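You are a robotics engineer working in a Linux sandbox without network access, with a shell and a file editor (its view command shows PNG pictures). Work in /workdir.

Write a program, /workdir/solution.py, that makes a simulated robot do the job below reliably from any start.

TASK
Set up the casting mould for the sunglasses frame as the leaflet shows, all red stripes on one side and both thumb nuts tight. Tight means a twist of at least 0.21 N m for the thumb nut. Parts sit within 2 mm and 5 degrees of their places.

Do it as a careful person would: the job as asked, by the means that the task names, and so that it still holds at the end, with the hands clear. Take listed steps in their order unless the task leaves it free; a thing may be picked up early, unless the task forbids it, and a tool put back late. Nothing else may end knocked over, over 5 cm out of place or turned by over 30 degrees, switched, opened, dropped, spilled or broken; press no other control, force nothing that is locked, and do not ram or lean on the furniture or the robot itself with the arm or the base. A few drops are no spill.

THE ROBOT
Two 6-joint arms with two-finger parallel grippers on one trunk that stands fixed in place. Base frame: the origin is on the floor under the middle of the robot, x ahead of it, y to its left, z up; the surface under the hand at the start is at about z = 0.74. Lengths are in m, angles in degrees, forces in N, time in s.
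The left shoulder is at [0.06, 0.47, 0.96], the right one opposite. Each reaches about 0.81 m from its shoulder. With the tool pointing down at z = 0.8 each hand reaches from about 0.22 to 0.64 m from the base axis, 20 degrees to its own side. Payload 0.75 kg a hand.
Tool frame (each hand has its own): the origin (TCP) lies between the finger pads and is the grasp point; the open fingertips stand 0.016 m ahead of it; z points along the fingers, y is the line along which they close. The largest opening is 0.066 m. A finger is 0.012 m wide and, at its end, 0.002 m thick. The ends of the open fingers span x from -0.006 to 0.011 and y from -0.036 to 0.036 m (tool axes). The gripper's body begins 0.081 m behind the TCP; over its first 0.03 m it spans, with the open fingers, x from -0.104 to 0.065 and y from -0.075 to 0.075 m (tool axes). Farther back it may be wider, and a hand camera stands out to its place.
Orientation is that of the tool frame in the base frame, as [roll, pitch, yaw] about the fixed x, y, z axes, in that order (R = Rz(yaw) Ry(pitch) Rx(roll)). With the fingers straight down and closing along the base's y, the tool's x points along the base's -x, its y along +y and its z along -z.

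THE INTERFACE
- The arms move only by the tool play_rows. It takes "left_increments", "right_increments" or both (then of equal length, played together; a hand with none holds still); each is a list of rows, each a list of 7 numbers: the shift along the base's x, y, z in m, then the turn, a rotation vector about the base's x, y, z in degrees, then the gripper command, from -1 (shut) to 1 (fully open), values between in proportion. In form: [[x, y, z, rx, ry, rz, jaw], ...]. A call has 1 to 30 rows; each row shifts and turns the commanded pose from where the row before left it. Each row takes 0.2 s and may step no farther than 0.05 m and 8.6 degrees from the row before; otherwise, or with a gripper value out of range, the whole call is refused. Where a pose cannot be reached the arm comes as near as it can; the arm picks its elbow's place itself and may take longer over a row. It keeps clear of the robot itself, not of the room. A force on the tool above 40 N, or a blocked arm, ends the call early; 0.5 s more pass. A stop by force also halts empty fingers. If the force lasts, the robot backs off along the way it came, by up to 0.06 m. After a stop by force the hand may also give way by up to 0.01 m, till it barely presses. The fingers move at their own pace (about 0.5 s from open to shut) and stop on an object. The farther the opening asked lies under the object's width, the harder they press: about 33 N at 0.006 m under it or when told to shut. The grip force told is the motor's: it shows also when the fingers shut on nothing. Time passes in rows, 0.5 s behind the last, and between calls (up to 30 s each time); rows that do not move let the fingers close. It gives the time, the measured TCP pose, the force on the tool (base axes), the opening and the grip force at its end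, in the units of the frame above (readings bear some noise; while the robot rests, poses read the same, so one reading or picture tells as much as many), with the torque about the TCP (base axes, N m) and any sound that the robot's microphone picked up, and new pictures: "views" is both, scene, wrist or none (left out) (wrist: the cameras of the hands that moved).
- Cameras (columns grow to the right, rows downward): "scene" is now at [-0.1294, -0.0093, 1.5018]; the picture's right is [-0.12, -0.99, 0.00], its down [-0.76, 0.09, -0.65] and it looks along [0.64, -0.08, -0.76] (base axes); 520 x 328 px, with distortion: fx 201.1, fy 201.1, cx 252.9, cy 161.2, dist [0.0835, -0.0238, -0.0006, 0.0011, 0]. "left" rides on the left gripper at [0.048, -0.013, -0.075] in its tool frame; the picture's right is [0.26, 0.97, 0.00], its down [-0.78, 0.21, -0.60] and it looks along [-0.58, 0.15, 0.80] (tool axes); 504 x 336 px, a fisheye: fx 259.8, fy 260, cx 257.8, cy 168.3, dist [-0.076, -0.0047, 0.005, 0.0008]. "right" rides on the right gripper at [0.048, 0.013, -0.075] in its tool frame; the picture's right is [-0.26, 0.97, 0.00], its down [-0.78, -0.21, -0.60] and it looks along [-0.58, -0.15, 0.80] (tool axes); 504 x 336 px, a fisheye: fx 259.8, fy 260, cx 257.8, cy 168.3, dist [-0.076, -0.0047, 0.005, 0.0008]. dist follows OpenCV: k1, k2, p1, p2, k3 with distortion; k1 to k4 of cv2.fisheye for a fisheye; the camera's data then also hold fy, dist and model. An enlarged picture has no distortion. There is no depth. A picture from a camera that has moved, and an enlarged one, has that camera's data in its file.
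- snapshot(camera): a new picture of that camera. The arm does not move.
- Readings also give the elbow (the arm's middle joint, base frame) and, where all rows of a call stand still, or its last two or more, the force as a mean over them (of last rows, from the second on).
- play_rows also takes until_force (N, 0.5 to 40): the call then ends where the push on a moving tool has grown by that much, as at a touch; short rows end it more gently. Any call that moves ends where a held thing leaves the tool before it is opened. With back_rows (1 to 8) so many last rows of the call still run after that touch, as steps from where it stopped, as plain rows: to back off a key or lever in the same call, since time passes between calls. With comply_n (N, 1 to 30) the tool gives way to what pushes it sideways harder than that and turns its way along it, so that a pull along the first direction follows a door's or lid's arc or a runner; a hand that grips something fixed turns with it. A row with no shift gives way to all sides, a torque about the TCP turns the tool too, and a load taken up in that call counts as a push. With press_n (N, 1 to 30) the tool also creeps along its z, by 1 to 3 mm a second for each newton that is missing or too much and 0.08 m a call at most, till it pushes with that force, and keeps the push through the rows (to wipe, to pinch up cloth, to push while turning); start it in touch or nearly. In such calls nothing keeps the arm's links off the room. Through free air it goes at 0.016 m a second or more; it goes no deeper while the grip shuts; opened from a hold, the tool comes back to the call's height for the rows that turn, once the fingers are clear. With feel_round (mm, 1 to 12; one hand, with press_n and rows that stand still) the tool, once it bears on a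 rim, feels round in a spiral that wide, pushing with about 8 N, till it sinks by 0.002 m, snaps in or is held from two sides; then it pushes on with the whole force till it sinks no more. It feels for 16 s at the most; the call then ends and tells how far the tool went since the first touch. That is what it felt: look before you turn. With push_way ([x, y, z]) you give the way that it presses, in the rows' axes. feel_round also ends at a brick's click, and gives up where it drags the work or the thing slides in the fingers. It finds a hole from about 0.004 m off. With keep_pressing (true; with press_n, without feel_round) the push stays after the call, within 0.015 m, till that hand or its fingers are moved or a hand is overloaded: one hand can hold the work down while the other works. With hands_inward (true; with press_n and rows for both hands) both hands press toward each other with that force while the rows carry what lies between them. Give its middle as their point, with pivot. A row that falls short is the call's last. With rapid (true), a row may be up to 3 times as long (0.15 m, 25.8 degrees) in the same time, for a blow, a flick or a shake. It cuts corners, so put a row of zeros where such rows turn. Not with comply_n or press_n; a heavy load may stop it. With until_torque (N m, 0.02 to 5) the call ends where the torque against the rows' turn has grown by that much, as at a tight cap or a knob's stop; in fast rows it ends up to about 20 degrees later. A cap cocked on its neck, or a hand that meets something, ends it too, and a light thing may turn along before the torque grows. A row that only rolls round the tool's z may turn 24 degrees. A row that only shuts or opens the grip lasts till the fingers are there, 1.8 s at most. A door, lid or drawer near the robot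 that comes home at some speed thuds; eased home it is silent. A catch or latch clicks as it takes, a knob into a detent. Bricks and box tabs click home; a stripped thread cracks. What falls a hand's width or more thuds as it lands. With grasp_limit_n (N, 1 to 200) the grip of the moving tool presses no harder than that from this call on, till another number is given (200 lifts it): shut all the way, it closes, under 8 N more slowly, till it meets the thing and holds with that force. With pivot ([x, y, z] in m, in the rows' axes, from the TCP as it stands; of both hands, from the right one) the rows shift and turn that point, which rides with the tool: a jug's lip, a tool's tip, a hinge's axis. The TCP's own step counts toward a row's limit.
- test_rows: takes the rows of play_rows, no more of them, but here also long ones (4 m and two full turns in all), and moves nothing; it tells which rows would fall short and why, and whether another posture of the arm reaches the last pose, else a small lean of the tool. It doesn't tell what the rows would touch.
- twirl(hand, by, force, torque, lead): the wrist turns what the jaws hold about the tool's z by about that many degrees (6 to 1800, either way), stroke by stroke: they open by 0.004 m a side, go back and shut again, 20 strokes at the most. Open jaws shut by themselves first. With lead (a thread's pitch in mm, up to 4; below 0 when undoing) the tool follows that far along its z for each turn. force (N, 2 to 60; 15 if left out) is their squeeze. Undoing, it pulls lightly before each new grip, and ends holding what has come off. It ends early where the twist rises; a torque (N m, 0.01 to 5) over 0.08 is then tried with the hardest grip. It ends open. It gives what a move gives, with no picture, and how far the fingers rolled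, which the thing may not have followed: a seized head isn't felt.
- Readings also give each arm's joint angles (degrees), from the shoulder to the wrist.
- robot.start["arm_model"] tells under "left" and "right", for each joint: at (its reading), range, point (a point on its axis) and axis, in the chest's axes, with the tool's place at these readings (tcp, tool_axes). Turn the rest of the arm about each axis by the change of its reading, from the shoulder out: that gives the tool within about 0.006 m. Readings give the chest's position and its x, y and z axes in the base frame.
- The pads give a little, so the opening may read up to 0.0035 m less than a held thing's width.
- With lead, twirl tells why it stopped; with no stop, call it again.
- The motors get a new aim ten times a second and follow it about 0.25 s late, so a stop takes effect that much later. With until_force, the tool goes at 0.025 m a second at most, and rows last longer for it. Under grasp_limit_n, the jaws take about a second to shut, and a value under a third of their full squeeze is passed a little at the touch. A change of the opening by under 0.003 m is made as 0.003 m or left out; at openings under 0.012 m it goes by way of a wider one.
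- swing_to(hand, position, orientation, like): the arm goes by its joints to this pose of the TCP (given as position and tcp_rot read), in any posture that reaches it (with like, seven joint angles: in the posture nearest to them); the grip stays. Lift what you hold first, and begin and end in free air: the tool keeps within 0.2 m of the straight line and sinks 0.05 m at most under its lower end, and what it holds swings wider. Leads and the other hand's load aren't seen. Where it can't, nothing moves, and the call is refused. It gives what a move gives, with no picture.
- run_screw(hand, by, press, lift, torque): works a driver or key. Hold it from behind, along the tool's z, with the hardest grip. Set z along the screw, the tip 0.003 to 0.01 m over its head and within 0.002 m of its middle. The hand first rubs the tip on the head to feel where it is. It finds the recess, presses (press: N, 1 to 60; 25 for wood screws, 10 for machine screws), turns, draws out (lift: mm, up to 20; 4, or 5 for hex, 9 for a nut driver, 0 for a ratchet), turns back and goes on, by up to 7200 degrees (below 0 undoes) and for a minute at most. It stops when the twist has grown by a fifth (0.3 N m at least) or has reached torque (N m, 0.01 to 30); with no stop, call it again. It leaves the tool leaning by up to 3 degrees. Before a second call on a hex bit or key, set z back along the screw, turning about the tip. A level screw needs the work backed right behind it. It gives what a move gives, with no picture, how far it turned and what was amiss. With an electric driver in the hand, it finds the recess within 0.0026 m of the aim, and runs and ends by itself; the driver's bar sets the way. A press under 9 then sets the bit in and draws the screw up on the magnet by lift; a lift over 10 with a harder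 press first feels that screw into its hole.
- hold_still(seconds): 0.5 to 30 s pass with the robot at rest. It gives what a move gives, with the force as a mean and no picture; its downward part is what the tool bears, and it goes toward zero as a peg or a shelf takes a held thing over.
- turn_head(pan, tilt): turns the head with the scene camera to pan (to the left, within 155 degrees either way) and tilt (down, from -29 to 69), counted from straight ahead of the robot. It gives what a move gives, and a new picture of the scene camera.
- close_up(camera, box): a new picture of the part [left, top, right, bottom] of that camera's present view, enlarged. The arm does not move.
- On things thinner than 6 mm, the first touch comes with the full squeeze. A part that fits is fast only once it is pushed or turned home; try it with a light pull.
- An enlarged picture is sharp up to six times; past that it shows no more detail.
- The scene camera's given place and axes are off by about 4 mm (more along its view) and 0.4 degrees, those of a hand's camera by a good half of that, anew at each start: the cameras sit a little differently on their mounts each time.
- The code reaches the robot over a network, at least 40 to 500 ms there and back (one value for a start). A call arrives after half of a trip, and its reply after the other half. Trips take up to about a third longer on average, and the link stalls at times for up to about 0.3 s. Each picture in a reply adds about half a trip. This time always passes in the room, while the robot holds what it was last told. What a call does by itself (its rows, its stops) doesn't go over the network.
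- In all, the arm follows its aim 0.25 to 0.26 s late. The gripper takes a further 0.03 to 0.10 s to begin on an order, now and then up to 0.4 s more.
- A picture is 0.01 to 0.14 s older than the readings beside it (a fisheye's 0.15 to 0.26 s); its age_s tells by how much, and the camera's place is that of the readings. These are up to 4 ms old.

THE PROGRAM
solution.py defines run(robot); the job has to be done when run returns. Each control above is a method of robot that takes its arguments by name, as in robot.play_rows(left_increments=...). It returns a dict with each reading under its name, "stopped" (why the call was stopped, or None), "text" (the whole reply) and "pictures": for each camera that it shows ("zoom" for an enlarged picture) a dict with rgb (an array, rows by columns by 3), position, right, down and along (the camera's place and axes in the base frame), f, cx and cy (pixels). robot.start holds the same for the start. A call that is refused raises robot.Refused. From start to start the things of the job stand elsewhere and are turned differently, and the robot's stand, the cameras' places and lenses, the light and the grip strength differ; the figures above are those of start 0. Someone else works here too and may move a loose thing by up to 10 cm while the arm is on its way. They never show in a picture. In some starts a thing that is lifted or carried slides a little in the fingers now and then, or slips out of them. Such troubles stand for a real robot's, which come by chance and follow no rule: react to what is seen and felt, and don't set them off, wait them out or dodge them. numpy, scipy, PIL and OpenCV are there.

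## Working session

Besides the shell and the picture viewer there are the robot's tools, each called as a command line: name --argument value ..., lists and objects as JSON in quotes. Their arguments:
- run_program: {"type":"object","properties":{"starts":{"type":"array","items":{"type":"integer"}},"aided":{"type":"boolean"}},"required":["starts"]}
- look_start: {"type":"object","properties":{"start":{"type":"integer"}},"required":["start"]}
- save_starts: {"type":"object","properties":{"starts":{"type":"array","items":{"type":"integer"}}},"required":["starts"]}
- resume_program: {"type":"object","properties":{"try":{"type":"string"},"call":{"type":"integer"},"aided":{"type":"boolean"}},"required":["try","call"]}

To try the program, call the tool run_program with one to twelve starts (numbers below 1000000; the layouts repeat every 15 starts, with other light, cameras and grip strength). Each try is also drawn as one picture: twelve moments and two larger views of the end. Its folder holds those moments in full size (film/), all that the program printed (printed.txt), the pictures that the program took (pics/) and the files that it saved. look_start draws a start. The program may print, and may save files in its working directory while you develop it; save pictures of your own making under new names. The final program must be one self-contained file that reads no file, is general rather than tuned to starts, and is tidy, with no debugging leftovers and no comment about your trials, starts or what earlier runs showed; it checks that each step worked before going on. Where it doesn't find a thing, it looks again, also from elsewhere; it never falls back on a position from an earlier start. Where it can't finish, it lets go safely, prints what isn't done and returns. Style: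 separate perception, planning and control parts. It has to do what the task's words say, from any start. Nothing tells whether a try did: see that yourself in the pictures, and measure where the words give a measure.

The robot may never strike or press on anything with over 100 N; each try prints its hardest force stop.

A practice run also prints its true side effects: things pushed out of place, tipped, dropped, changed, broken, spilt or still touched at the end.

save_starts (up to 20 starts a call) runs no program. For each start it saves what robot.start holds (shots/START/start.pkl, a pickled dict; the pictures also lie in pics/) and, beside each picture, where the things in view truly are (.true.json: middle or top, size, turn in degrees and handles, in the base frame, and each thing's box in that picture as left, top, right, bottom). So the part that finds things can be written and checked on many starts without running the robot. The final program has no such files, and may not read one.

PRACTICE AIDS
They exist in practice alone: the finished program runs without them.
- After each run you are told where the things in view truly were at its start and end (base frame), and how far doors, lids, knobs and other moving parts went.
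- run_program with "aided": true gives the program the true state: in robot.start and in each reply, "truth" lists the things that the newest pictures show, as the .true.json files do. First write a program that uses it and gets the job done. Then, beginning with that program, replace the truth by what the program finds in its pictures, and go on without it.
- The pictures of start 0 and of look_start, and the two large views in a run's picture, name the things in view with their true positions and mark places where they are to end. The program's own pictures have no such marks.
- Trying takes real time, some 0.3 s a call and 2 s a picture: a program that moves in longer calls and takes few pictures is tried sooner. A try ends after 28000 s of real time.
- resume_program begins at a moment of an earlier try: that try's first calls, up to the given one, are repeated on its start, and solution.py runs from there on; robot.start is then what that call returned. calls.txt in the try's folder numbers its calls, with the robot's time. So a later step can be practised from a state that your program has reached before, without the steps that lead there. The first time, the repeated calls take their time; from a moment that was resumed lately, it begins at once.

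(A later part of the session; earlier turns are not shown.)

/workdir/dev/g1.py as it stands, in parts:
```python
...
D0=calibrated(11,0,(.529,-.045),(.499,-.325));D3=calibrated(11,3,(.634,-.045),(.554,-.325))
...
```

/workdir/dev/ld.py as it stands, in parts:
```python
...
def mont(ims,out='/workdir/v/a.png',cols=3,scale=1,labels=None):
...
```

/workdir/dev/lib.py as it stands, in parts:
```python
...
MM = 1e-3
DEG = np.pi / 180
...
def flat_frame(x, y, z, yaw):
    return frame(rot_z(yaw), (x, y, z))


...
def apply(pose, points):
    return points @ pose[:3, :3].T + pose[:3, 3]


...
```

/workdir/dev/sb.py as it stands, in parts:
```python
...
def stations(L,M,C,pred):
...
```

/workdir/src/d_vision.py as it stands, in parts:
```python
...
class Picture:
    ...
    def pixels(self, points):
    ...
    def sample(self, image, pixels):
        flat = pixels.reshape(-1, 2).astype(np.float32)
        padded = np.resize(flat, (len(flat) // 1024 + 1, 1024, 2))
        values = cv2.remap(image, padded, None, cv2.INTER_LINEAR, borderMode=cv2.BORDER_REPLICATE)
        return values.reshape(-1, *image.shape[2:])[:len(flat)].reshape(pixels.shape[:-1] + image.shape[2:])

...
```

```bash
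cd /workdir; cat build.py exp/common.py exp/x.py dev/rec.py dev/ld.py
```

```text
import glob,sys
src=''.join(open(f).read() for f in sorted(glob.glob('/workdir/src/[a-z]_*.py')))
open('/workdir/dev/lib.py','w').write(src)
if len(sys.argv)>1:
    open('/workdir/solution.py','w').write(src+('' if sys.argv[1]=='final' else '\n\n'+open(sys.argv[1]).read()))
import sys; sys.path.insert(0,'/workdir/dev')
from rec import guarded
RAY={'right':unit(np.array([-.36,-.10,.93])),'left':unit(np.array([-.36,.10,.93]))}
def view_pose(m,P,R,d):
    return frame(R,np.array(P)-R@(m.mount[:3,3]+RAY[m.side]*d))
BODY=np.array([[x,y,z] for x,y,z in[(0,.04,.016),(0,-.04,.016),(.065,.013,-.07),(-.104,.03,-.09),(-.104,-.03,-.09),(.02,.075,-.081),(.02,-.075,-.081),(-.02,.075,-.081),(-.02,-.075,-.081)]])
def okpose(m,T_,zmin=.825):
    B=apply(T_,BODY);q=m.joints_for(T_)
    return m.reaches(T_) and q[2]>35*DEG and abs(q[3])<100*DEG and B[:,2].min()>zmin and not((B[:,0]>.68)&(B[:,2]<.9)&(np.abs(B[:,1]+.05)<.17)).any()
def hop(h,T_,rest=4):
    m=h.model;q=m.joints_for(T_)
    low=min(apply(m.true_pose(h.q+(q-h.q)*s),BODY)[:,2].min() for s in np.linspace(0,1,12))
    if low<.82:
        mid=m.true_pose((h.q+q)/2);mid=raised(mid,.84-low+.01)
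        h.sweep(m.joints_for(mid))
    h.sweep(q,rest)
def sight(C,P,things,first=False):
    best=None;bodies=[t.body for t in things]
    for v in ([np.zeros(3)]+list(.05*np.r_[np.eye(3),-np.eye(3)]) if first else [np.zeros(3)]):
        D=P.pose@frame(rotation(v))@inverse(P.pose)
        m=align([P],[(s,D@p) for s,p in bodies],P.pose,[.012]*3+[3*DEG]*3,(20,12,8,5,3) if first else (10,6,3))
        m.motion=m.motion@D
        if best is None or m.support>best.support: best=m
    P.pose=inverse(best.motion)@P.pose
    for T_ in things:
        a=raised(T_.pose,.014);m=align([P],[T_.body],a,[.005]*3+[1*DEG]*3,(3,2),[x.body for x in things if x is not T_])
        if m.count>40 and m.support>.5: C.sightings.append(Sighting(P.camera,P.joints,T_,P,a,m))
    C.solve()
def setup(r,bx,n=(12,8),lb=None):
    M={h:ArmModel(h,r.start) for h in SIDES};H={h:Hand(r,M[h]) for h in SIDES};C=Calibration(M);E=Cameras(r,H,C)
    B=Thing(bolster_shape(),flat_frame(*bx,.74,-90*DEG));BD=Thing(board_shape(),flat_frame(bx[0]-.03,bx[1]-.28,.74,-90*DEG))
    park={h:M[h].backward(frame(tool_axes(0,0,0),(.27,.42 if h=='left' else -.52,1.05))) for h in SIDES}
    for h in SIDES[::-1]: H[h].sweep(park[h])
    rng=np.random.default_rng(1);r.tag='cal'
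    for h,k in zip(SIDES,n):
        i=0
        while i<k:
            P=np.array([*bx,.752])+[rng.uniform(-.02,.02),(rng.uniform(-.25,.05) if i>2 else -.05) if h=='right' else rng.uniform(-.02,.08),0]
            hd=np.arctan2(P[1]-M[h].shoulder[1],P[0]-.06)
            T_=view_pose(M[h],P,tool_axes(hd+rng.uniform(-50,50)*DEG,rng.uniform(-15,40)*DEG,rng.uniform(-100,100)*DEG),rng.uniform(.17,.25))
            if not okpose(M[h],T_,.84): continue
            hop(H[h],T_);sight(C,E.wide(h),[B,BD],i<3);i+=1
        if k: H[h].sweep(park[h])
        r.note(h,M[h].errors[:6]/DEG,M[h].errors[6:9]/MM,np.array([np.linalg.norm(C.misfit(s)) for s in C.sightings if s.camera==h]).round(1))
    r.extra.update(errors={h:M[h].errors for h in SIDES},bolster=B.pose,board=BD.pose);r.note(B.pose[:3,3]/MM,yaw_of(B.pose)/DEG)
    return M,H,C,E,B,BD,park
import sys; sys.path.insert(0,'/workdir/dev')
from rec import guarded
RAY={'right':unit(np.array([-.36,-.10,.93])),'left':unit(np.array([-.36,.10,.93]))}
def view_pose(m,P,R,d):
    return frame(R,np.array(P)-R@(m.mount[:3,3]+RAY[m.side]*d))
BODY=np.array([[x,y,z] for x,y,z in[(0,.04,.016),(0,-.04,.016),(.065,.013,-.07),(-.104,.03,-.09),(-.104,-.03,-.09),(.02,.075,-.081),(.02,-.075,-.081),(-.02,.075,-.081),(-.02,-.075,-.081)]])
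def okpose(m,T_,zmin=.825):
    B=apply(T_,BODY);q=m.joints_for(T_)
    return m.reaches(T_) and q[2]>35*DEG and abs(q[3])<100*DEG and B[:,2].min()>zmin and not((B[:,0]>.68)&(B[:,2]<.9)&(np.abs(B[:,1]+.05)<.17)).any()
def hop(h,T_,rest=4):
    m=h.model;q=m.joints_for(T_)
    low=min(apply(m.true_pose(h.q+(q-h.q)*s),BODY)[:,2].min() for s in np.linspace(0,1,12))
    if low<.82:
        mid=m.true_pose((h.q+q)/2);mid=raised(mid,.84-low+.01)
        h.sweep(m.joints_for(mid))
    h.sweep(q,rest)
def sight(C,P,things,first=False):
    best=None;bodies=[t.body for t in things]
    for v in ([np.zeros(3)]+list(.05*np.r_[np.eye(3),-np.eye(3)]) if first else [np.zeros(3)]):
        D=P.pose@frame(rotation(v))@inverse(P.pose)
        m=align([P],[(s,D@p) for s,p in bodies],P.pose,[.012]*3+[3*DEG]*3,(20,12,8,5,3) if first else (10,6,3))
        m.motion=m.motion@D
        if best is None or m.support>best.support: best=m
    P.pose=inverse(best.motion)@P.pose
    for T_ in things:
        a=raised(T_.pose,.014);m=align([P],[T_.body],a,[.005]*3+[1*DEG]*3,(3,2),[x.body for x in things if x is not T_])
        if m.count>40 and m.support>.5: C.sightings.append(Sighting(P.camera,P.joints,T_,P,a,m))
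    C.solve()
def setup(r,bx,n=(12,8),lb=None):
    M={h:ArmModel(h,r.start) for h in SIDES};H={h:Hand(r,M[h]) for h in SIDES};C=Calibration(M);E=Cameras(r,H,C)
    B=Thing(bolster_shape(),flat_frame(*bx,.74,-90*DEG));BD=Thing(board_shape(),flat_frame(bx[0]-.03,bx[1]-.28,.74,-90*DEG))
    park={h:M[h].backward(frame(tool_axes(0,0,0),(.27,.42 if h=='left' else -.52,1.05))) for h in SIDES}
    for h in SIDES[::-1]: H[h].sweep(park[h])
    rng=np.random.default_rng(1);r.tag='cal'
    for h,k in zip(SIDES,n):
        i=0
        while i<k:
            P=np.array([*bx,.752])+[rng.uniform(-.02,.02),(rng.uniform(-.25,.05) if i>2 else -.05) if h=='right' else rng.uniform(-.02,.08),0]
            hd=np.arctan2(P[1]-M[h].shoulder[1],P[0]-.06)
            T_=view_pose(M[h],P,tool_axes(hd+rng.uniform(-50,50)*DEG,rng.uniform(-15,40)*DEG,rng.uniform(-100,100)*DEG),rng.uniform(.17,.25))
            if not okpose(M[h],T_,.84): continue
            hop(H[h],T_);sight(C,E.wide(h),[B,BD],i<3);i+=1
        if k: H[h].sweep(park[h])
        r.note(h,M[h].errors[:6]/DEG,M[h].errors[6:9]/MM,np.array([np.linalg.norm(C.misfit(s)) for s in C.sightings if s.camera==h]).round(1))
    r.extra.update(errors={h:M[h].errors for h in SIDES},bolster=B.pose,board=BD.pose);r.note(B.pose[:3,3]/MM,yaw_of(B.pose)/DEG)
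    return M,H,C,E,B,BD,park
def diverse(m,P,n,rng,zmin):
    c=[]
    hd=np.arctan2(P[1]-m.shoulder[1],P[0]-.06)
    for _ in range(1500):
        R=tool_axes(hd+rng.uniform(-180,180)*DEG,rng.uniform(0,48)*DEG,rng.uniform(-180,180)*DEG)
        for d in(.14,.16,.19):
            T_=view_pose(m,P,R,d)
            if okpose(m,T_,zmin): c.append((R@RAY[m.side],T_,d));break
    V=np.array([x[0] for x in c]);D=np.array([x[2] for x in c]);out=[np.argmin(V[:,2]+D)]
    while len(out)<n: out.append(np.argmax(np.min(np.linalg.norm(V[:,None]-V[out],axis=2),1)-3*D))
    return [c[i][1] for i in out]
def body(r):
    s0=abs(r.start['left_position'][0]-.2896)<1e-3 and abs(r.start['left_position'][1]-.0183)<1e-3
    bx=(.529,-.045) if s0 else (.584,-.045)
    M,H,C,E,B,BD,park=setup(r,bx,(14,10));rng=np.random.default_rng(2)
    ball=np.r_[np.eye(3),-np.eye(3)]
    def shoot(h,name,P,subs,n=4,zmin=.812):
        for T_ in diverse(M[h],np.array(P),n,rng,zmin):
            r.tag=name;hop(H[h],T_,5);E.wide(h)
            for Q,rad in subs: E.close(h,np.array(Q)+ball*rad)
    if s0:
        parts={'yel':(.407,-.251,.763,.03),'hin':(.367,-.288,.751,.014),'gp':(.366,-.247,.751,.014),'nut':(.45,-.344,.759,.017),'ris':(.45,-.459,.762,.026),'cp':(.543,-.456,.754,.017),'blu':(.607,-.424,.763,.03),'fun':(.587,-.325,.77,.026),'nose':(.569,-.207,.763,.017),'was':(.521,-.233,.761,.014)}
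        pl=(('cav',(.435,.284,.773)),('cov',(.529,.258,.771)),('bar',(.606,.237,.767)));yaw=-105
    else:
        parts={'blu':(.474,-.376,.763,.03),'yel':(.462,-.251,.763,.03),'nose':(.498,-.409,.763,.017),'hin':(.493,-.19,.751,.014),'hinh':(.519,-.264,.756,.014),'cp':(.502,-.458,.754,.017),'was':(.576,-.289,.761,.014),'ris':(.553,-.457,.762,.026),'nut':(.554,-.35,.759,.017),'gph':(.519,-.346,.756,.014)}
        pl=(('cav',(.506,.233,.773)),('cov',(.603,.232,.771)));yaw=-91
    for k,P in parts.items(): shoot('right',k,P[:3],[(P[:3],P[3])],zmin=.8 if P[1]<-.24 else .82)
    for x in(35,97):
        Q=apply(B.pose,np.array([x,0,14 if x<50 else 45])*MM);shoot('right','bol%d'%x,Q,[(Q,.012 if x<50 else .033),(apply(B.pose,np.array([x+20,-35,14])*MM),.03)],3,.825)
    H['right'].sweep(park['right'])
    ex=rot_z(yaw*DEG)[:,0]
    for name,P in pl:
        for u in((-70,0,70) if name!='bar' else(-97,)):
            Q=np.array(P)+ex*u*MM;shoot('left',name+str(u),Q,[(Q+ex*v*MM,.026) for v in((-22,22) if name!='bar' else(0,))],3,.80)
    r.tag='move';H['left'].sweep(park['left']);h=H['right']
    for k in range(8):
        P=np.array([rng.uniform(.45,.58),rng.uniform(-.15,0),.85]);hd=np.arctan2(P[1]+.47,P[0]-.06)
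        for lean in(0,10,20,30,40):
            G=frame(tool_axes(hd+rng.uniform(-.3,.3),lean*DEG,rng.uniform(-1,1)),P)
            if okpose(h.model,G,.8): break
        else: continue
        r.tag='move';h.sweep(h.model.joints_for(raised(G,.05)));h.glide(raised(G,.02),rest=2)
        for z in(20,20,20,18,16,14,12,10,8,6,4,2,0):
            r.tag='fine';g=raised(G,z*MM);h.glide(g,rest=1);e=h.error(g);r.mark(goal=g,err=np.r_[rot_z(-hd)@e[0]/MM,e[1]/DEG],lag=h.lag,q=h.q,aim=h.model.backward(h.command))
    r.tag='move';h.sweep(h.model.joints_for(frame(tool_axes(0,0,0),(.35,-.1,.87))),5)
    for w in(66,50,34,18,0):
        h.set_jaw(w*MM);h.play([],3);r.tag='jaw';E.wide('right');E.close('right',apply(h.pose,np.array([[0,y*(w/2+8),z] for y in(-1,1) for z in(-10,22)])*MM))
    hop(H['left'],frame(tool_axes(-90*DEG,45*DEG,0),(.35,.075,.90)),5)
    for sp,w in((0,66),(45,66),(90,66),(90,20),(135,20),(160,20),(-90,66),(-45,66)):
        h.jaw=w*MM;h.sweep(h.model.joints_for(frame(tool_axes(0,0,sp*DEG),(.35,-.1,.85))),5);r.tag='grip'
        E.wide('left')
        for z,rad in((-60,.12),(-30,.06),(5,.04)): E.close('left',apply(h.pose,np.array([0,0,z*MM]))+ball*rad)
def run(robot): guarded(robot,body)
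import pickle,time,traceback,numpy as np
class Rec:
    """records every call of the robot"""
    def __init__(s,robot):
        s._r=robot;s.start=robot.start;s.Refused=robot.Refused;s.log=[dict(name='start',tag='',r=robot.start)];s.tag='';s.t0=time.time();s.notes=open('notes.txt','w',buffering=1);s.extra={};s.now=robot.start.get('time',0)
    def note(s,*a): print('[%d|%.0f|%.0f]'%(len(s.log)-1,s.now,time.time()-s.t0),*a,file=s.notes)
    def mark(s,**kw): s.log[-1].update(kw)
    def __getattr__(s,name):
        def f(**kw):
            r=getattr(s._r,name)(**kw);s.now=r.get('time',s.now)
            s.log.append(dict(name=name,tag=s.tag,kw=kw,r=r,wall=time.time()-s.t0))
            if r.get('stopped'): s.note('STOPPED',name,r['stopped'])
            return r
        return f
    def save(s):
        s.log[0].update(s.extra);pickle.dump(s.log,open('log.pkl','wb'))
def guarded(robot,body):
    np.set_printoptions(precision=2,suppress=True,linewidth=200)
    r=Rec(robot)
    try: body(r)
    except BaseException: r.note(traceback.format_exc())
    finally: r.note('end');r.save()
import pickle,glob,cv2,numpy as np
from PIL import Image
np.set_printoptions(precision=3,suppress=True,linewidth=200)
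def load(run,start=None):
    return pickle.load(open(sorted(glob.glob(f'/workdir/runs/{run:03d}_start{"*" if start is None else start}/log.pkl'))[0],'rb'))
def pics(L):
    return [(e.get('tag',''),k,p,e) for e in L for k,p in e['r'].get('pictures',{}).items()]
def mont(ims,out='/workdir/v/a.png',cols=3,scale=1,labels=None):
    w=max(i.shape[1] for i in ims);h=max(i.shape[0] for i in ims);rows=(len(ims)+cols-1)//cols
    M=np.zeros((h*rows,w*cols,3),np.uint8)
    for k,i in enumerate(ims):
        i=np.ascontiguousarray(i).copy()
        if i.ndim==2: i=np.dstack([i]*3)
        if labels: cv2.putText(i,str(labels[k]),(4,14),0,.45,(255,0,255),1)
        M[(k//cols)*h:(k//cols)*h+i.shape[0],(k%cols)*w:(k%cols)*w+i.shape[1]]=i
    if scale!=1: M=cv2.resize(M,None,fx=scale,fy=scale,interpolation=cv2.INTER_AREA if scale<1 else cv2.INTER_CUBIC)
    Image.fromarray(M).save(out)
def plot(series,W=520,Hh=300,title=''):
    im=np.full((Hh,W,3),255,np.uint8);X=np.concatenate([s[0] for s in series]);Y=np.concatenate([s[1] for s in series])
    x0,x1,y0,y1=X.min(),X.max()+1e-9,Y.min(),Y.max()+1e-9
    cols=[(220,0,0),(0,140,0),(0,0,220),(200,120,0),(160,0,160),(0,150,150)]
    for k,(x,y) in enumerate(series):
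        p=np.c_[10+(np.array(x)-x0)/(x1-x0)*(W-20),Hh-10-(np.array(y)-y0)/(y1-y0)*(Hh-35)].astype(np.int32)
        cv2.polylines(im,[p],False,cols[k%6],1)
        for a in p: cv2.circle(im,tuple(map(int,a)),1,cols[k%6],-1)
    cv2.putText(im,'%s x %.3g..%.3g y %.3g..%.3g'%(title,x0,x1,y0,y1),(4,14),0,.42,(0,0,0));return im
```

```bash
cd /workdir; cat dev/sb.py dev/g1.py dev/t3.py dev/t5.py dev/c3.py dev/t2.py
```

```text
"""shape bundle: shape parameters (mm / deg) + per-station camera corrections"""
from t5 import *
import lib,os
def calibrated(run,st,bx,bd):
    f=f'/tmp/cal{run}_{st}.pkl';L=load(run,st);M={h:ArmModel(h,L[0]['r']) for h in SIDES};C=Calibration(M)
    B=Thing(bolster_shape(),flat_frame(*bx,.74,-90*DEG));BD=Thing(board_shape(),flat_frame(*bd,.74,-90*DEG));n={h:0 for h in SIDES}
    if os.path.exists(f):
        e,B.pose,BD.pose=pickle.load(open(f,'rb'))
        for h in SIDES: M[h].errors=e[h]
    else:
        for t,h,c,e in pics(L):
            if h in SIDES and (t=='cal' or t[:3] in('bol','was','nut','hin','yel')): sight(C,wrap(M,C,h,c),[B,BD],n[h]<3);n[h]+=1
        pickle.dump(({h:M[h].errors for h in SIDES},B.pose,BD.pose),open(f,'wb'))
    return L,M,C,B,BD
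def stations(L,M,C,pred):
    out=[];w={h:.066 for h in SIDES}
    for e in L[1:]:
        for h in SIDES: w[h]=e['r'].get(h+'_width',w[h])
        if e['name'] in('snapshot','close_up') and pred(e['tag']):
            h=e['kw']['camera'];P=wrap(M,C,h,list(e['r']['pictures'].values())[0],w[h]);P.tag=e['tag'];P.width=w[h];P.entry=e
            if e['name']=='snapshot': out.append([])
            out[-1].append(P)
    return out
class Counts:
    rec=[];use=None
def counts_for(s,c):
    if Counts.use is not None: return Counts.use.pop(0)
    Counts.rec.append(c);return c
Solid.counts_for=counts_for
def linear(P):
    P.rgb=255*(cv2.GaussianBlur((P.data['rgb']/255.).astype(np.float32)**2.2,(0,0),.7))
def bundle(ST,build,th,reaches=(10,6,4,3,3),fixed=(),prior={},cam=(.5*MM,.12*DEG),verbose=True):
    th=dict(th);keys=[k for k in th if k not in fixed];nk=len(keys);tot=np.zeros(6*len(ST))
    for reach in reaches:
        Counts.rec=[];Counts.use=None;S=build(th);cn=list(Counts.rec);WP=lambda S:[apply(F,s.points) for s,F in S];W0=WP(S);dW=[]
        for k in keys:
            Counts.use=list(cn);dW.append([(a-b)/.01 for a,b in zip(WP(build({**th,k:th[k]+.01})),W0)])
        Counts.use=None;rows=[]
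        for g,st in enumerate(ST):
            for P in st:
                Ps=[];Ds=[];dP=[]
                for j,(s,F) in enumerate(S):
                    i=s.seen_edges(apply(inverse(F),P.eye));i=i[P.inside(P.pixels(W0[j][i]))];i=i[~P.blocked(W0[j][i],S[:j]+S[j+1:])]
                    Ps.append(W0[j][i]);Ds.append(s.ways[i]@F[:3,:3].T);dP.append(np.array([d[j][i] for d in dW]).reshape(nk,len(i),3))
                X=np.concatenate(Ps);Dd=np.concatenate(Ds);dP=np.concatenate(dP,1)
                if len(X)<5: continue
                uv=P.pixels(X);n=unit(P.pixels(X+1e-4*Dd)-uv)[:,::-1]*[-1,1];off,stg=P.steps_across(uv,n,reach)
                G=((P.pixels(X[:,None]+1e-5*np.eye(3))-uv[:,None])*n[:,None]).sum(-1)/1e-5
                J=np.zeros((len(X),nk+6*len(ST)));J[:,:nk]=(dP*G).sum(2).T
                Gc=G@P.pose[:3,:3];J[:,nk+6*g:nk+6*g+6]=-np.c_[Gc,np.cross(apply(inverse(P.pose),X),Gc)]
                rows.append((J,off,stg))
        J,off,stg=map(np.concatenate,zip(*rows));x=np.zeros(J.shape[1])
        pw=np.r_[[1/prior.get(k,1.5)**2 for k in keys],np.tile([1/cam[0]**2]*3+[1/cam[1]**2]*3,len(ST))]
        for sig in np.geomspace(reach/1.5,max(reach/6,.7),8):
            w=stg*np.exp(-.5*((off-(J@x)[:,None])/sig)**2);t=w.sum(1);tgt=(w*off).sum(1)/(t+1e-9);wi=t/(t+2)
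            A=(J.T*wi)@J/(4*sig**2)+np.diag(pw);x=np.linalg.solve(A,(J.T*wi)@tgt/(4*sig**2)-pw*np.r_[np.zeros(nk),tot])
        for i,k in enumerate(keys): th[k]+=x[i]
        tot+=x[nk:]
        for g,st in enumerate(ST):
            for P in st: P.pose=P.pose@from_twist(x[nk+6*g:nk+6*g+6])
    Cv=np.sqrt(np.diag(np.linalg.inv(A)))
    if verbose: print(' '.join('%s=%.2f'%(k,th[k])+('(%.1f)'%Cv[i] if Cv[i]>.12 else '') for i,k in enumerate(keys)),'| inl %.2f rms %.2f cam %.2fmm'%(wi.mean(),np.sqrt((wi*(tgt-J@x)**2).sum()/wi.sum()),np.sqrt((tot.reshape(-1,6)[:,:3]**2).mean())/MM))
    return th
def at(t,z=740): return flat_frame(t['X']*MM,t['Y']*MM,t.get('Z',z)*MM,t.get('A',0)*DEG)
from sb import *
D0=calibrated(11,0,(.529,-.045),(.499,-.325));D3=calibrated(11,3,(.634,-.045),(.554,-.325))
if __name__=='__main__':
  for L,M,C,B,BD in(D0,D3):
    print([M[h].errors[:6]/DEG for h in SIDES],M['right'].errors[6:9]/MM,B.pose[:2,3]/MM,yaw_of(B.pose)/DEG,BD.pose[:2,3]/MM)
    def bol(t):
        s=Solid(1).prism(box(t['L'],t['W'],t['br']),0,t['bt'],top=t['bc'])
        for sx in(-1,1):
            s.turned([(t['sr'],t['bt']),(t['sr'],t['sh']-t['sc']),(t['sr']-t['sd'],t['sh'])],sx*t['sx'],0,stands=True)
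            s.hole(circle(t['hr'],sx*t['hx'],t['hy']),t['bt'],t['hc'])
        return [(s.mark(np.c_[box(t['rw'],t['rh'],0,t['rx'],t['ry']),np.full(4,t['bt'])]).finish(),at(t))]
    th=dict(X=B.pose[0,3]/MM,Y=B.pose[1,3]/MM,A=yaw_of(B.pose)/DEG,L=248,W=90,br=6,bt=14,bc=1,sr=3.9,sh=70,sc=1,sd=1,sx=97,hr=4.2,hx=34.5,hy=0,hc=.8,rw=60,rh=6,rx=30,ry=-38)
    for lin in(0,1):
        ST=stations(L,M,C,lambda t:t[:3] in('bol','cal'))
        if lin: [linear(P) for s in ST for P in s]
        t=bundle(ST,bol,th,(6,4,3,3))
    if L is D0[0]: mont([over(P,bol(t)) for s in ST for P in s[1:2] if P.tag[:3]=='bol'])
from ld import *; from lib import *
import pickle,glob
def survey(st):
    return pickle.load(open(glob.glob(f'/workdir/runs/00[45]_start{st}/survey.pkl')[0],'rb'))
if 0:
    s=survey(0);print(type(s),[k for k in s] if isinstance(s,dict) else [type(x) for x in s])
import json
def truth(st):
    tr={}
    for f in glob.glob(f'/workdir/shots/{st}/pics/*.true.json'):
        for t in json.load(open(f))['things']: tr[(t['name'],tuple(t['centre']))]=t
    for r in survey(st):
        for t in r.get('truth',[]): tr[(t['name'],tuple(t['centre']))]=t
    return list(tr.values())
from ld import *; from lib import *
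import sys
exec(open('../exp/common.py').read())
np.set_printoptions(precision=2,suppress=True,linewidth=200)
def wrap(M,C,h,c,w=.066):
    q=M[h].joints_at(c);P=Picture(c,C.camera_pose(h,q),hand_bodies(M[h].true_pose(q),w));P.camera,P.joints=h,q;return P
def over(P,bodies,scale=1,others=()):
    im=cv2.resize(P.data['rgb'],None,fx=scale,fy=scale,interpolation=cv2.INTER_CUBIC)
    _,uv,_=P.edge_points(bodies,others)
    for u,v in (uv+.5)*scale-.5: im[int(round(v)),int(round(u))]=(255,0,255)
    return im
if __name__=='__main__':
    L=load(11,3);M={h:ArmModel(h,L[0]['r']) for h in SIDES};C=Calibration(M);bx=(.584,-.045)
    B=Thing(bolster_shape(),flat_frame(*bx,.74,-90*DEG));BD=Thing(board_shape(),flat_frame(bx[0]-.03,bx[1]-.28,.74,-90*DEG));ims=[]
    for i,(t,h,c,e) in enumerate([p for p in pics(L) if p[0]=='cal'][:6]):
        P=wrap(M,C,h,c);n=len(C.sightings);sight(C,P,[B,BD],i<3);ims.append(over(P,[B.body,BD.body]))
        print(len(C.sightings)-n,M[h].errors[:6]/DEG,B.pose[:2,3]/MM,yaw_of(B.pose)/DEG,BD.pose[:2,3]/MM,yaw_of(BD.pose)/DEG)
    mont(ims)
from ld import *; from ba import *
from scipy.optimize import least_squares
np.set_printoptions(precision=2,suppress=True,linewidth=200)
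def fkall(q,h):
    A0=rz(q[0]);A=A0@ry(q[1]);e=SH[h]+A@[.06,0,.3];B=A@ry(q[2]-np.pi/2);w=e+B@[.3,0,0];B4=B@rx(q[3]);C=B4@ry(q[4])@rx(q[5])
    return np.array([SH[h],SH[h],e,w,w,w]),np.array([A0[:,2],A[:,1],A[:,1],B[:,0],B4[:,1],C[:,0]]),w+.2*C[:,0],C@R0
def grav(q,h):
    O,A,p,R=fkall(q,h);e,w=O[2],O[3]
    ms=[(.79,SH[h]+.68*(e-SH[h]),1),(.32,e+.35*(w-e),2),(.41,e+.85*(w-e),3),(.115,w+.045*R[:,2],4),(.7,w+.115*R[:,2]-.008*R[:,0],5)]
    return np.array([sum(m*np.cross(c-O[j],[0,0,-9.81])@A[j] for m,c,l in ms if l>=j) for j in range(6)])
if __name__=='__main__':
 for st in(2,4):
  for h in('right','left'):
    O=[o for o in pickle.load(open(f'cal{st}.pkl','rb')) if o['h']==h and np.linalg.norm(o['x'][3:])<.13 and o['q'][1]>.58]
    Q=[];X=[];Tt=[];G=[];dq=[]
    for o in O:
        p,R=pose_of(o['r'],h);X.append(np.linalg.inv(T(R,p))@camT(o['c']));Tt.append(camT(o['c'])@o['D']);Q.append(ik(p,R,h));G.append(grav(Q[-1],h));dq.append(Q[-1]-ik(*o['cmd'],h))
    G=np.array(G);dq=np.array(dq)
    for name,use in(('off',[0]),('off+cam',[0,1]),('+world',[0,1,2]),('+flex',[0,1,2,3]),('+gsign',[0,1,2,3,4]),('+dq',[0,1,2,3,5]),('all',[0,1,2,3,4,5])):
        def res(x,show=False):
            x=x.reshape(6,6)*np.isin(np.arange(6),use)[:,None];r=[]
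            for q,Xc,M,g,d,o in zip(Q,X,Tt,G,dq,O):
                p,R=fk(q+x[0]+x[3]*g+x[4]*np.tanh(g/.03)+x[5]*d,h);E=np.linalg.inv(M)@expT(x[2])@T(R,p)@Xc@expT(x[1])
                # error at a point 0.17 m ahead of the camera
                r.append(np.r_[(app(E,np.array([0,-.08,.17]))-[0,-.08,.17])*1e3,Rot.from_matrix(E[:3,:3]).as_rotvec(degrees=True)*3])
            if show: return np.array(r)
            return np.r_[np.ravel(r),x.ravel()*np.r_[[3]*6,[100]*3,[50]*3,[300]*3,[100]*3,[5]*6,[20]*6,[1]*6]+0]
        f=least_squares(res,np.zeros(36),loss='soft_l1');r=res(f.x,True);x=f.x.reshape(6,6)
        print(st,h,name,'rms mm',np.sqrt((r[:,:3]**2).mean(0)),'deg',np.sqrt((r[:,3:]**2).mean(0))/3)
        if name in('+flex','all'): print('    off',np.degrees(x[0]),'cam',x[1,:3]*1e3,np.degrees(x[1,3:]),'\n    flex',np.degrees(x[3]),'gs',np.degrees(x[4]),'dq',x[5])
from ld import *; from lib import *; from c3 import grav
np.set_printoptions(precision=2,suppress=True,linewidth=220)
def moves(L,h):
    m=ArmModel(h,L[0]['r'])
    def rp(r): return frame(Rotation.from_euler('xyz',r[h+'_tcp_rot'],degrees=True).as_matrix(),r[h+'_position'])
    cmd=rp(L[0]['r']);q=m.backward(cmd);segs=[[]]
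    for e in L[1:]:
        r=e['r']
        if h+'_position' not in r: continue
        rows=e['kw'].get(h+'_increments');q1=m.backward(rp(r))
        if rows:
            cs=[cmd]
            for w in rows:
                cmd=frame(rotation(np.array(w[3:6])*DEG)@cmd[:3,:3],cmd[:3,3]+w[:3])
                if any(w[:6]): cs.append(cmd)
            if r['stopped']: cmd=rp(r);segs.append([])
            elif len(cs)>1: segs[-1].append(dict(cmd=cmd,prev=cs[-2],q=q1,q0=q,rest=len(rows)-len(cs)+1,tag=e.get('tag')))
        q=q1
    return m,segs
if __name__=='__main__':
  for run,st,h in((11,0,'right'),(11,3,'right'),(11,0,'left'),(11,3,'left'),(8,2,'right'),(8,4,'right')):
    m,segs=moves(load(run,st),h);segs=[s for s in segs if len(s)>8]
    D=[]
    for k,s in enumerate(segs):
        for d in s:
            if d['rest']<1: continue
            da=m.backward(d['cmd'])-m.backward(d['prev']);dq=d['q']-d['q0']
            ok=(np.abs(dq)>.25*DEG)&(da*dq>0);D.append((k,d,ok,np.sign(dq),grav(d['q'],h)))
    def res(x,full=False):
        r=[]
        for k,d,ok,s,g in D:
            o=x[18+6*k:24+6*k];c=frame(d['cmd'][:3,:3]@rotation(o[3:]*DEG),d['cmd'][:3,3]+o[:3]*MM)
            e=(m.backward(c)-d['q'])/DEG;r.append(np.where(ok,e+x[:6]*g-s*(x[6:12]+x[12:18]*np.abs(g)),np.nan))
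        r=np.array(r)
        return r if full else np.r_[np.nan_to_num(r).ravel(),x*.02]
    f=least_squares(res,np.zeros(18+6*len(segs)),loss='soft_l1',f_scale=.3);r=res(f.x,True);big=np.array([d[1]['tag']!='fine' for d in D])
    print(run,st,h,len(D),'sag/Nm',f.x[:6],'b0',f.x[6:12],'b1',f.x[12:18],'\n  off',f.x[18:].reshape(-1,6)[[0,-1]].ravel(),'rms',np.sqrt(np.nanmean(r[big]**2,0)),np.sqrt(np.nanmean(r[~big]**2,0)) if (~big).any() else '','g',np.mean([abs(d[4]) for d in D],0), load(run,st)[0]['r'][h+'_tcp_rot'])
```

View /workdir/start0/pics/000_scene.png

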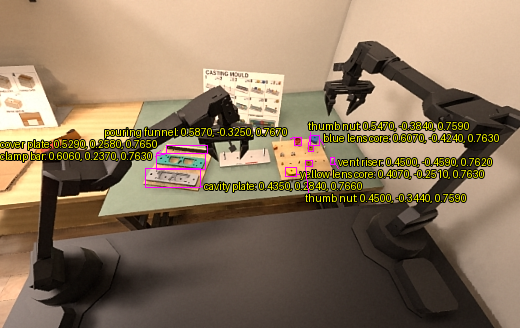

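```bash
cd /workdir/dev; cat > g2.py <<'E'
from g1 import *
L,M,C,B,BD=D0
tags=['yel','hin','gp','nut','ris','cp','blu','fun','nose','was']
ims=[];lab=[]
for t in tags[:5]:
    for s in stations(L,M,C,lambda x:x==t):
        ims.append(s[1].data['rgb']);lab.append(t)
mont(ims,cols=4,scale=.75,labels=lab)
ims=[];lab=[]
for t in tags[5:]:
    for s in stations(L,M,C,lambda x:x==t):
        ims.append(s[1].data['rgb']);lab.append(t)
mont(ims,'/workdir/v/b.png',cols=4,scale=.75,labels=lab)
E
time python3 g2.py
```

```text
real	0m3.725s
user	0m3.537s
sys	0m0.343s
```

View /workdir/v/a.png

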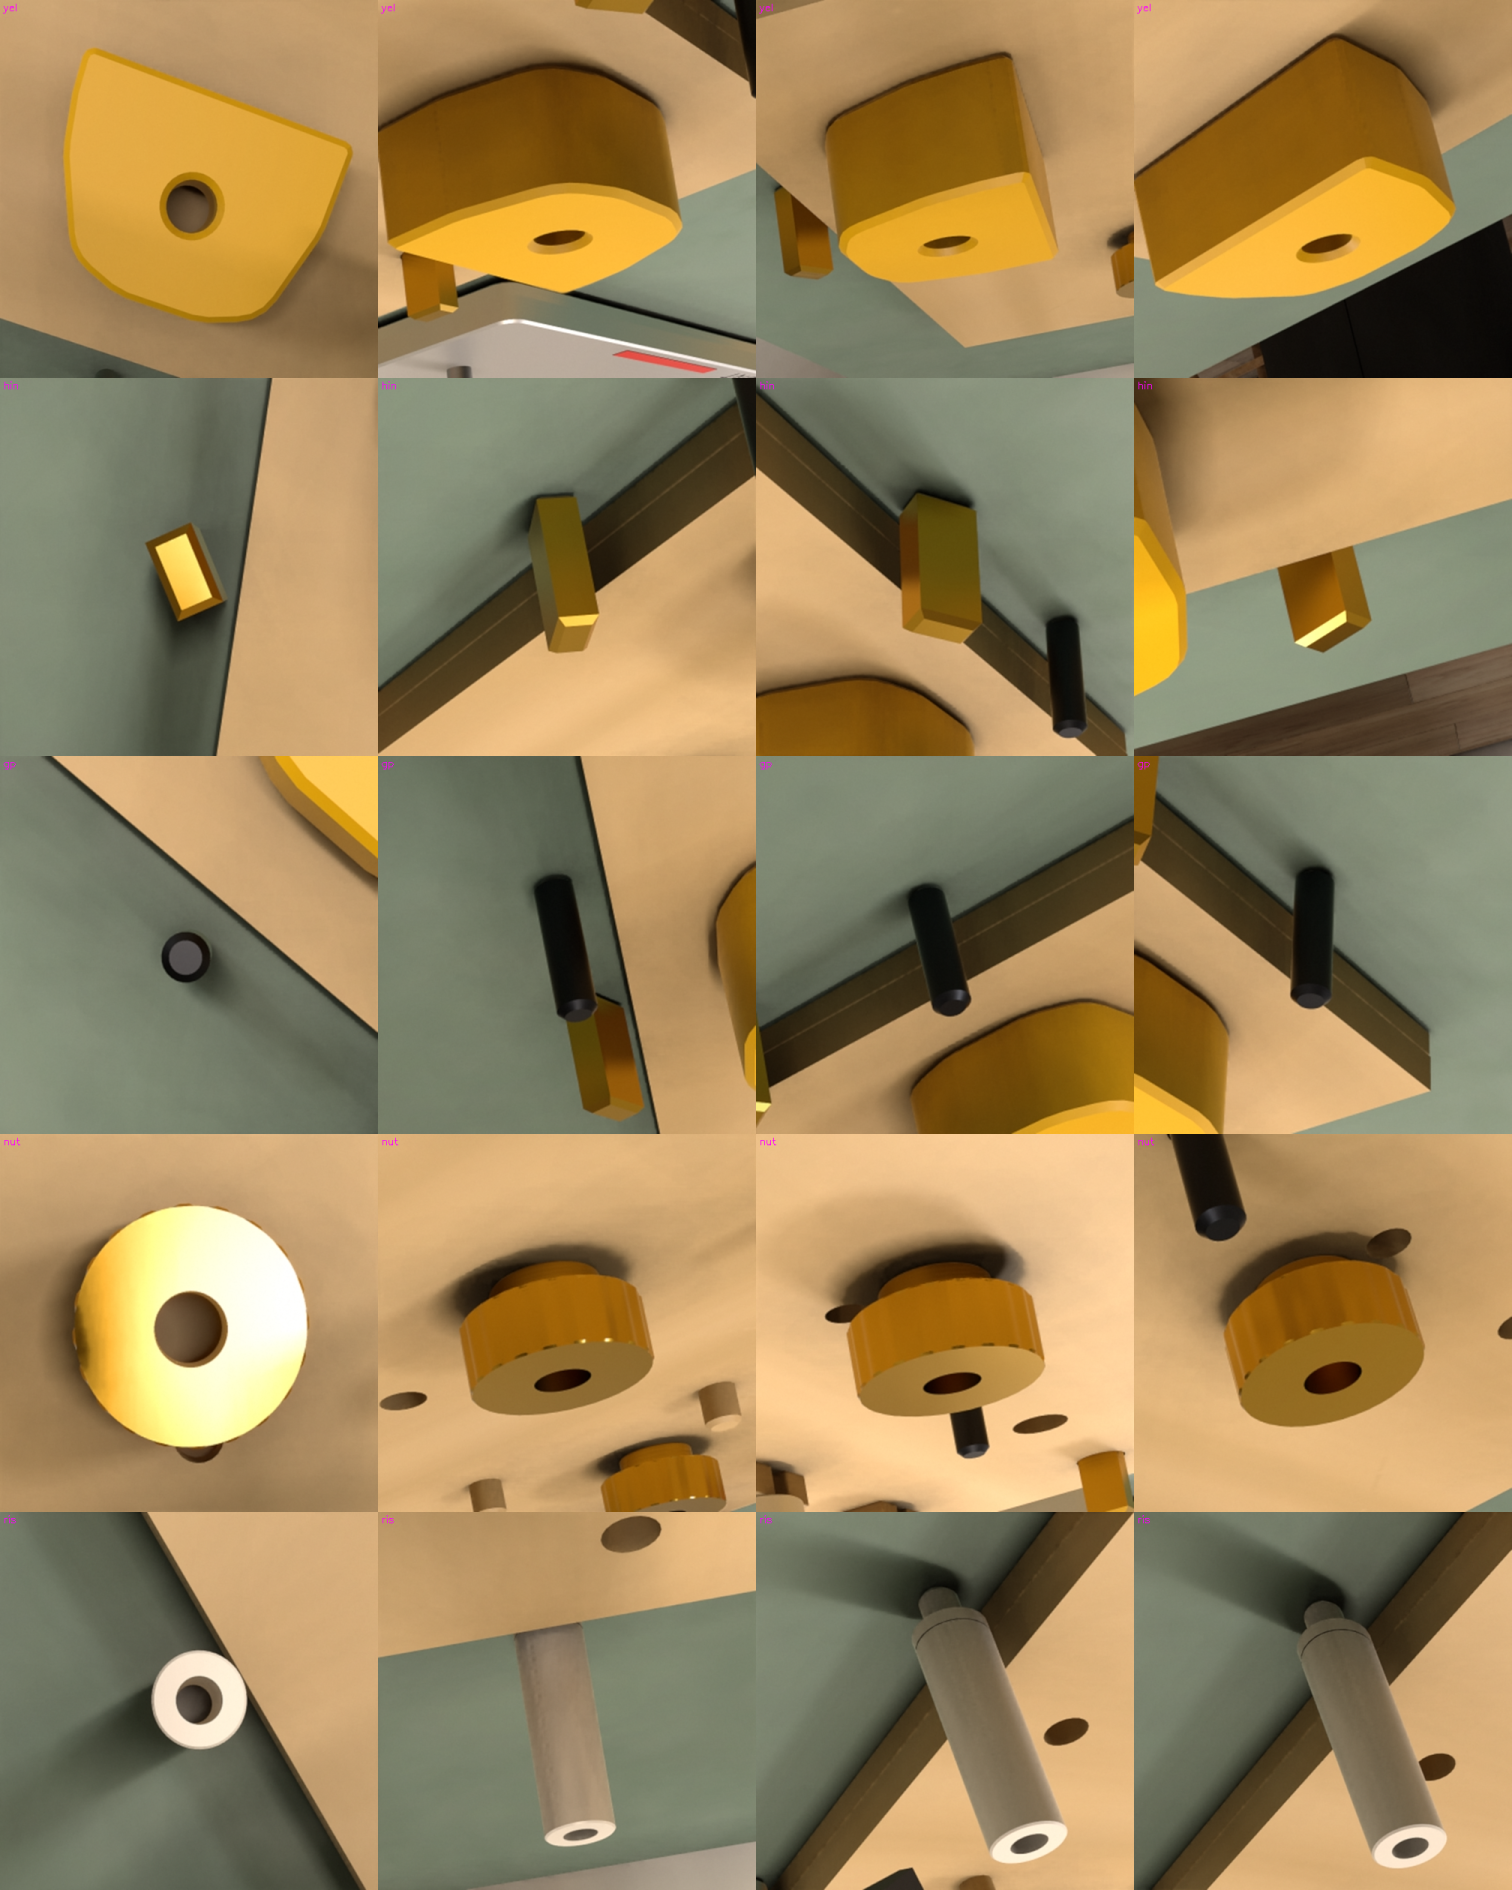

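View /workdir/v/b.png

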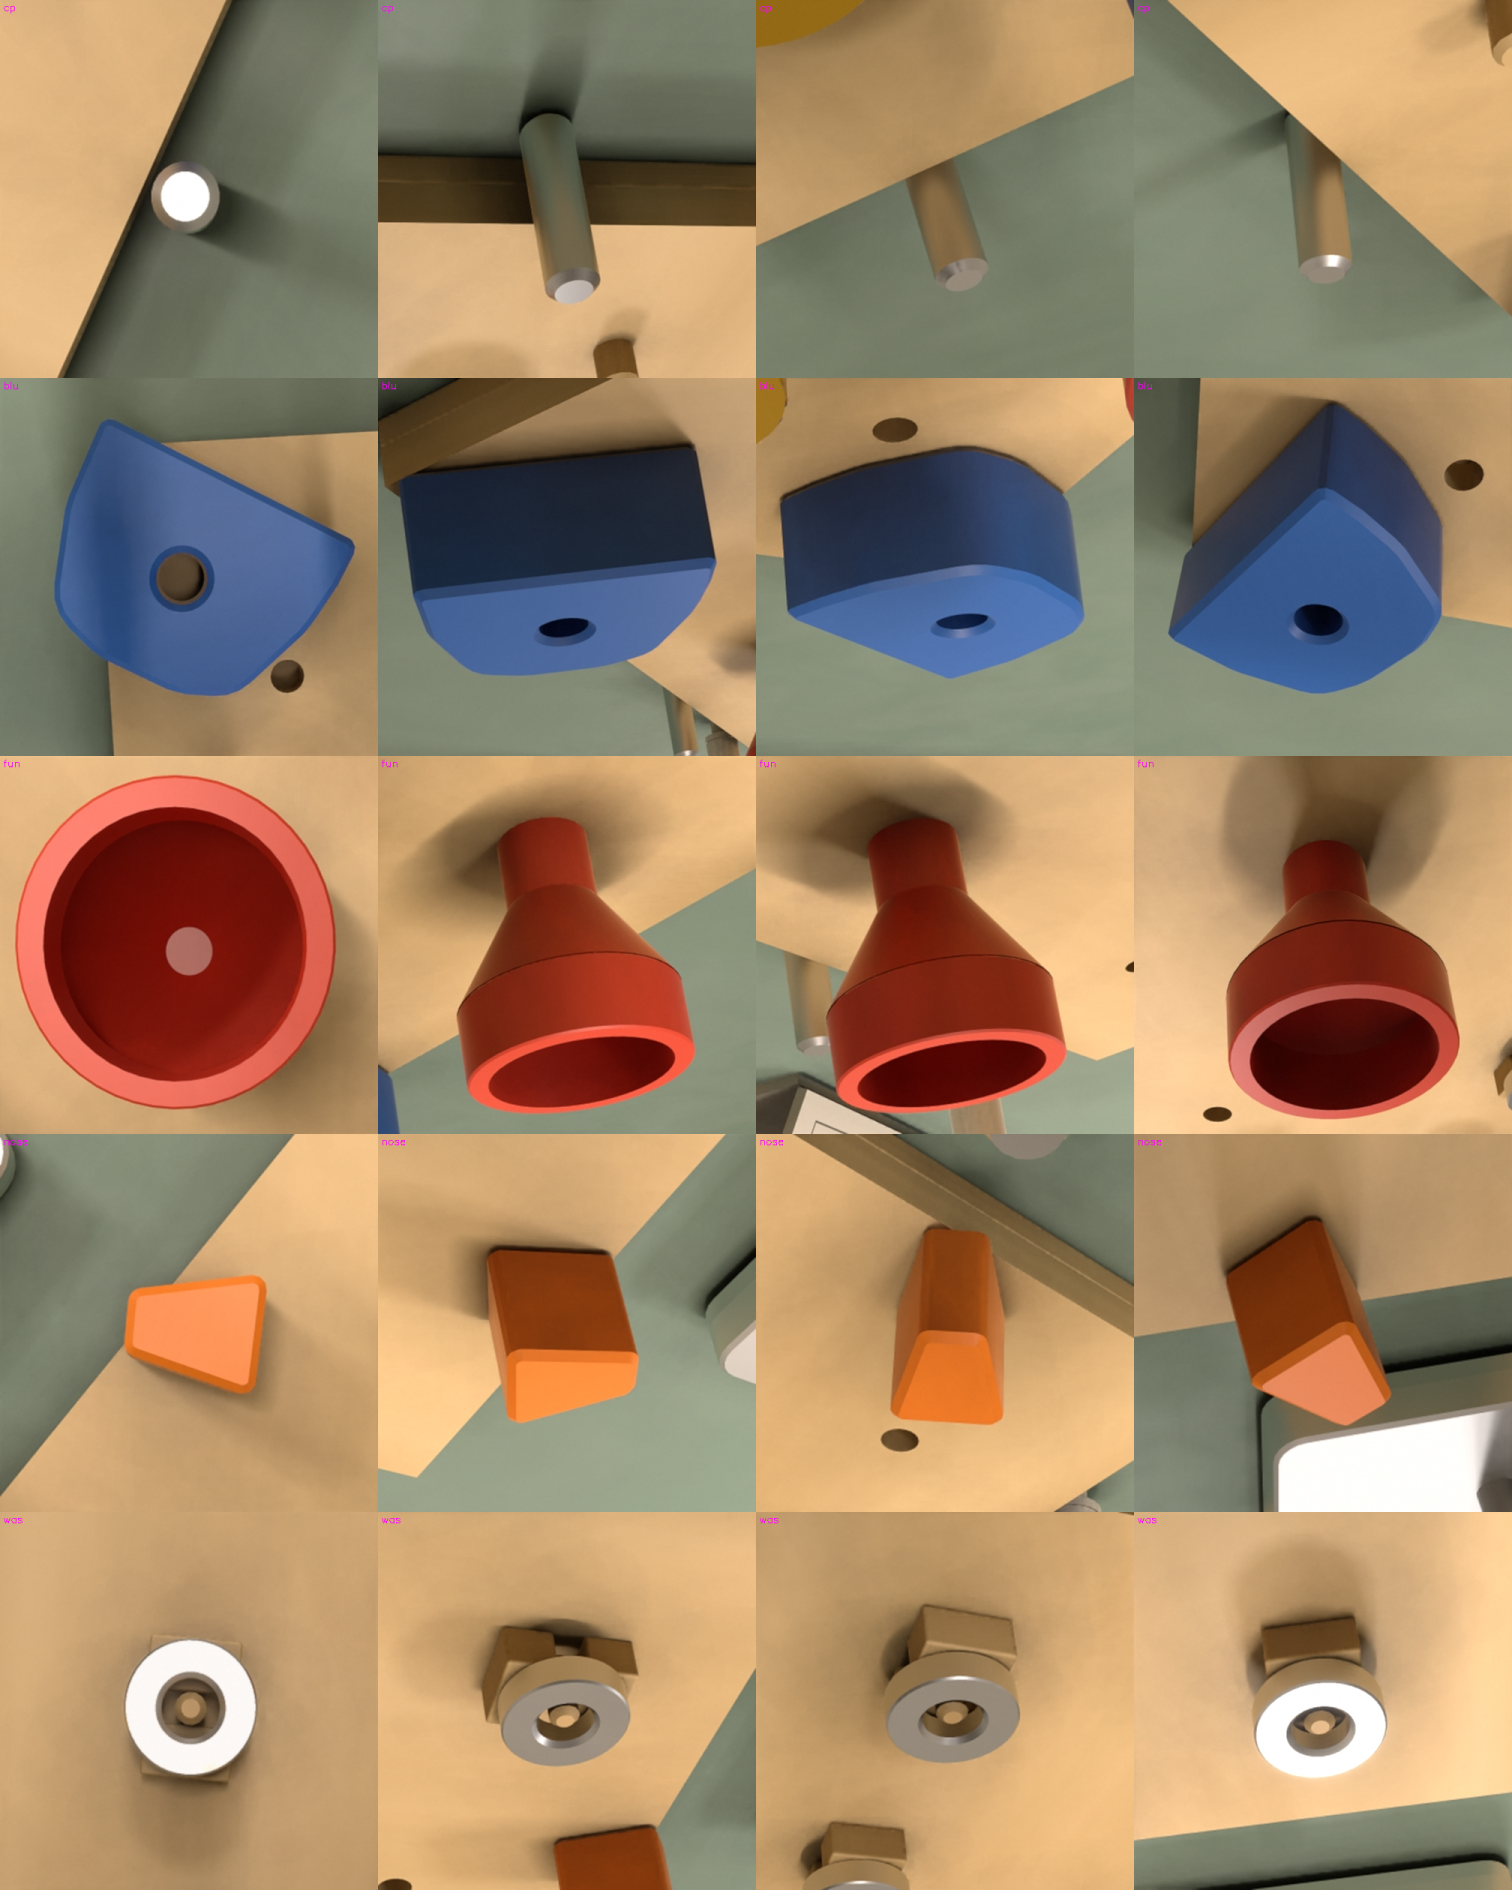

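```bash
cd /workdir/dev; cat > g3.py <<'E'
from g1 import *
def rect(P,F,half,res=.1):
    xs=np.arange(-half[0],half[0],res);ys=np.arange(half[1],-half[1],-res);X,Y=np.meshgrid(xs,ys)
    im=P.sample(P.data['rgb'].astype(np.float32),P.pixels(apply(F,np.dstack([X,Y,0*X])*MM))).astype(np.uint8)
    return im
def gridded(im,half,res=.1,step=5):
    im=im.copy()
    for v in np.arange(-int(half[0]//step)*step,half[0],step): 
        c=int((v+half[0])/res);im[::4,c]=(255,255,255) if v else (255,0,255)
    for v in np.arange(-int(half[1]//step)*step,half[1],step):
        c=min(int((half[1]-v)/res),im.shape[0]-1);im[c,::4]=(255,255,255) if v else (255,0,255)
    return im
if __name__=='__main__':
    ims=[]
    for D,t,(x,y,a) in((D0,'yel',(407,-251,-90)),(D0,'blu',(607,-424,152)),(D3,'yel',(462,-251,-90)),(D3,'blu',(474,-376,35))):
        L,M,C,B,BD=D;P=stations(L,M,C,lambda s:s==t)[0][1]
        ims.append(gridded(rect(P,flat_frame(x*MM,y*MM,.773,a*DEG),(32,27)),(32,27)))
    mont(ims,cols=2)
E
time python3 g3.py
```

```text
real	0m1.209s
user	0m1.208s
sys	0m0.208s
```

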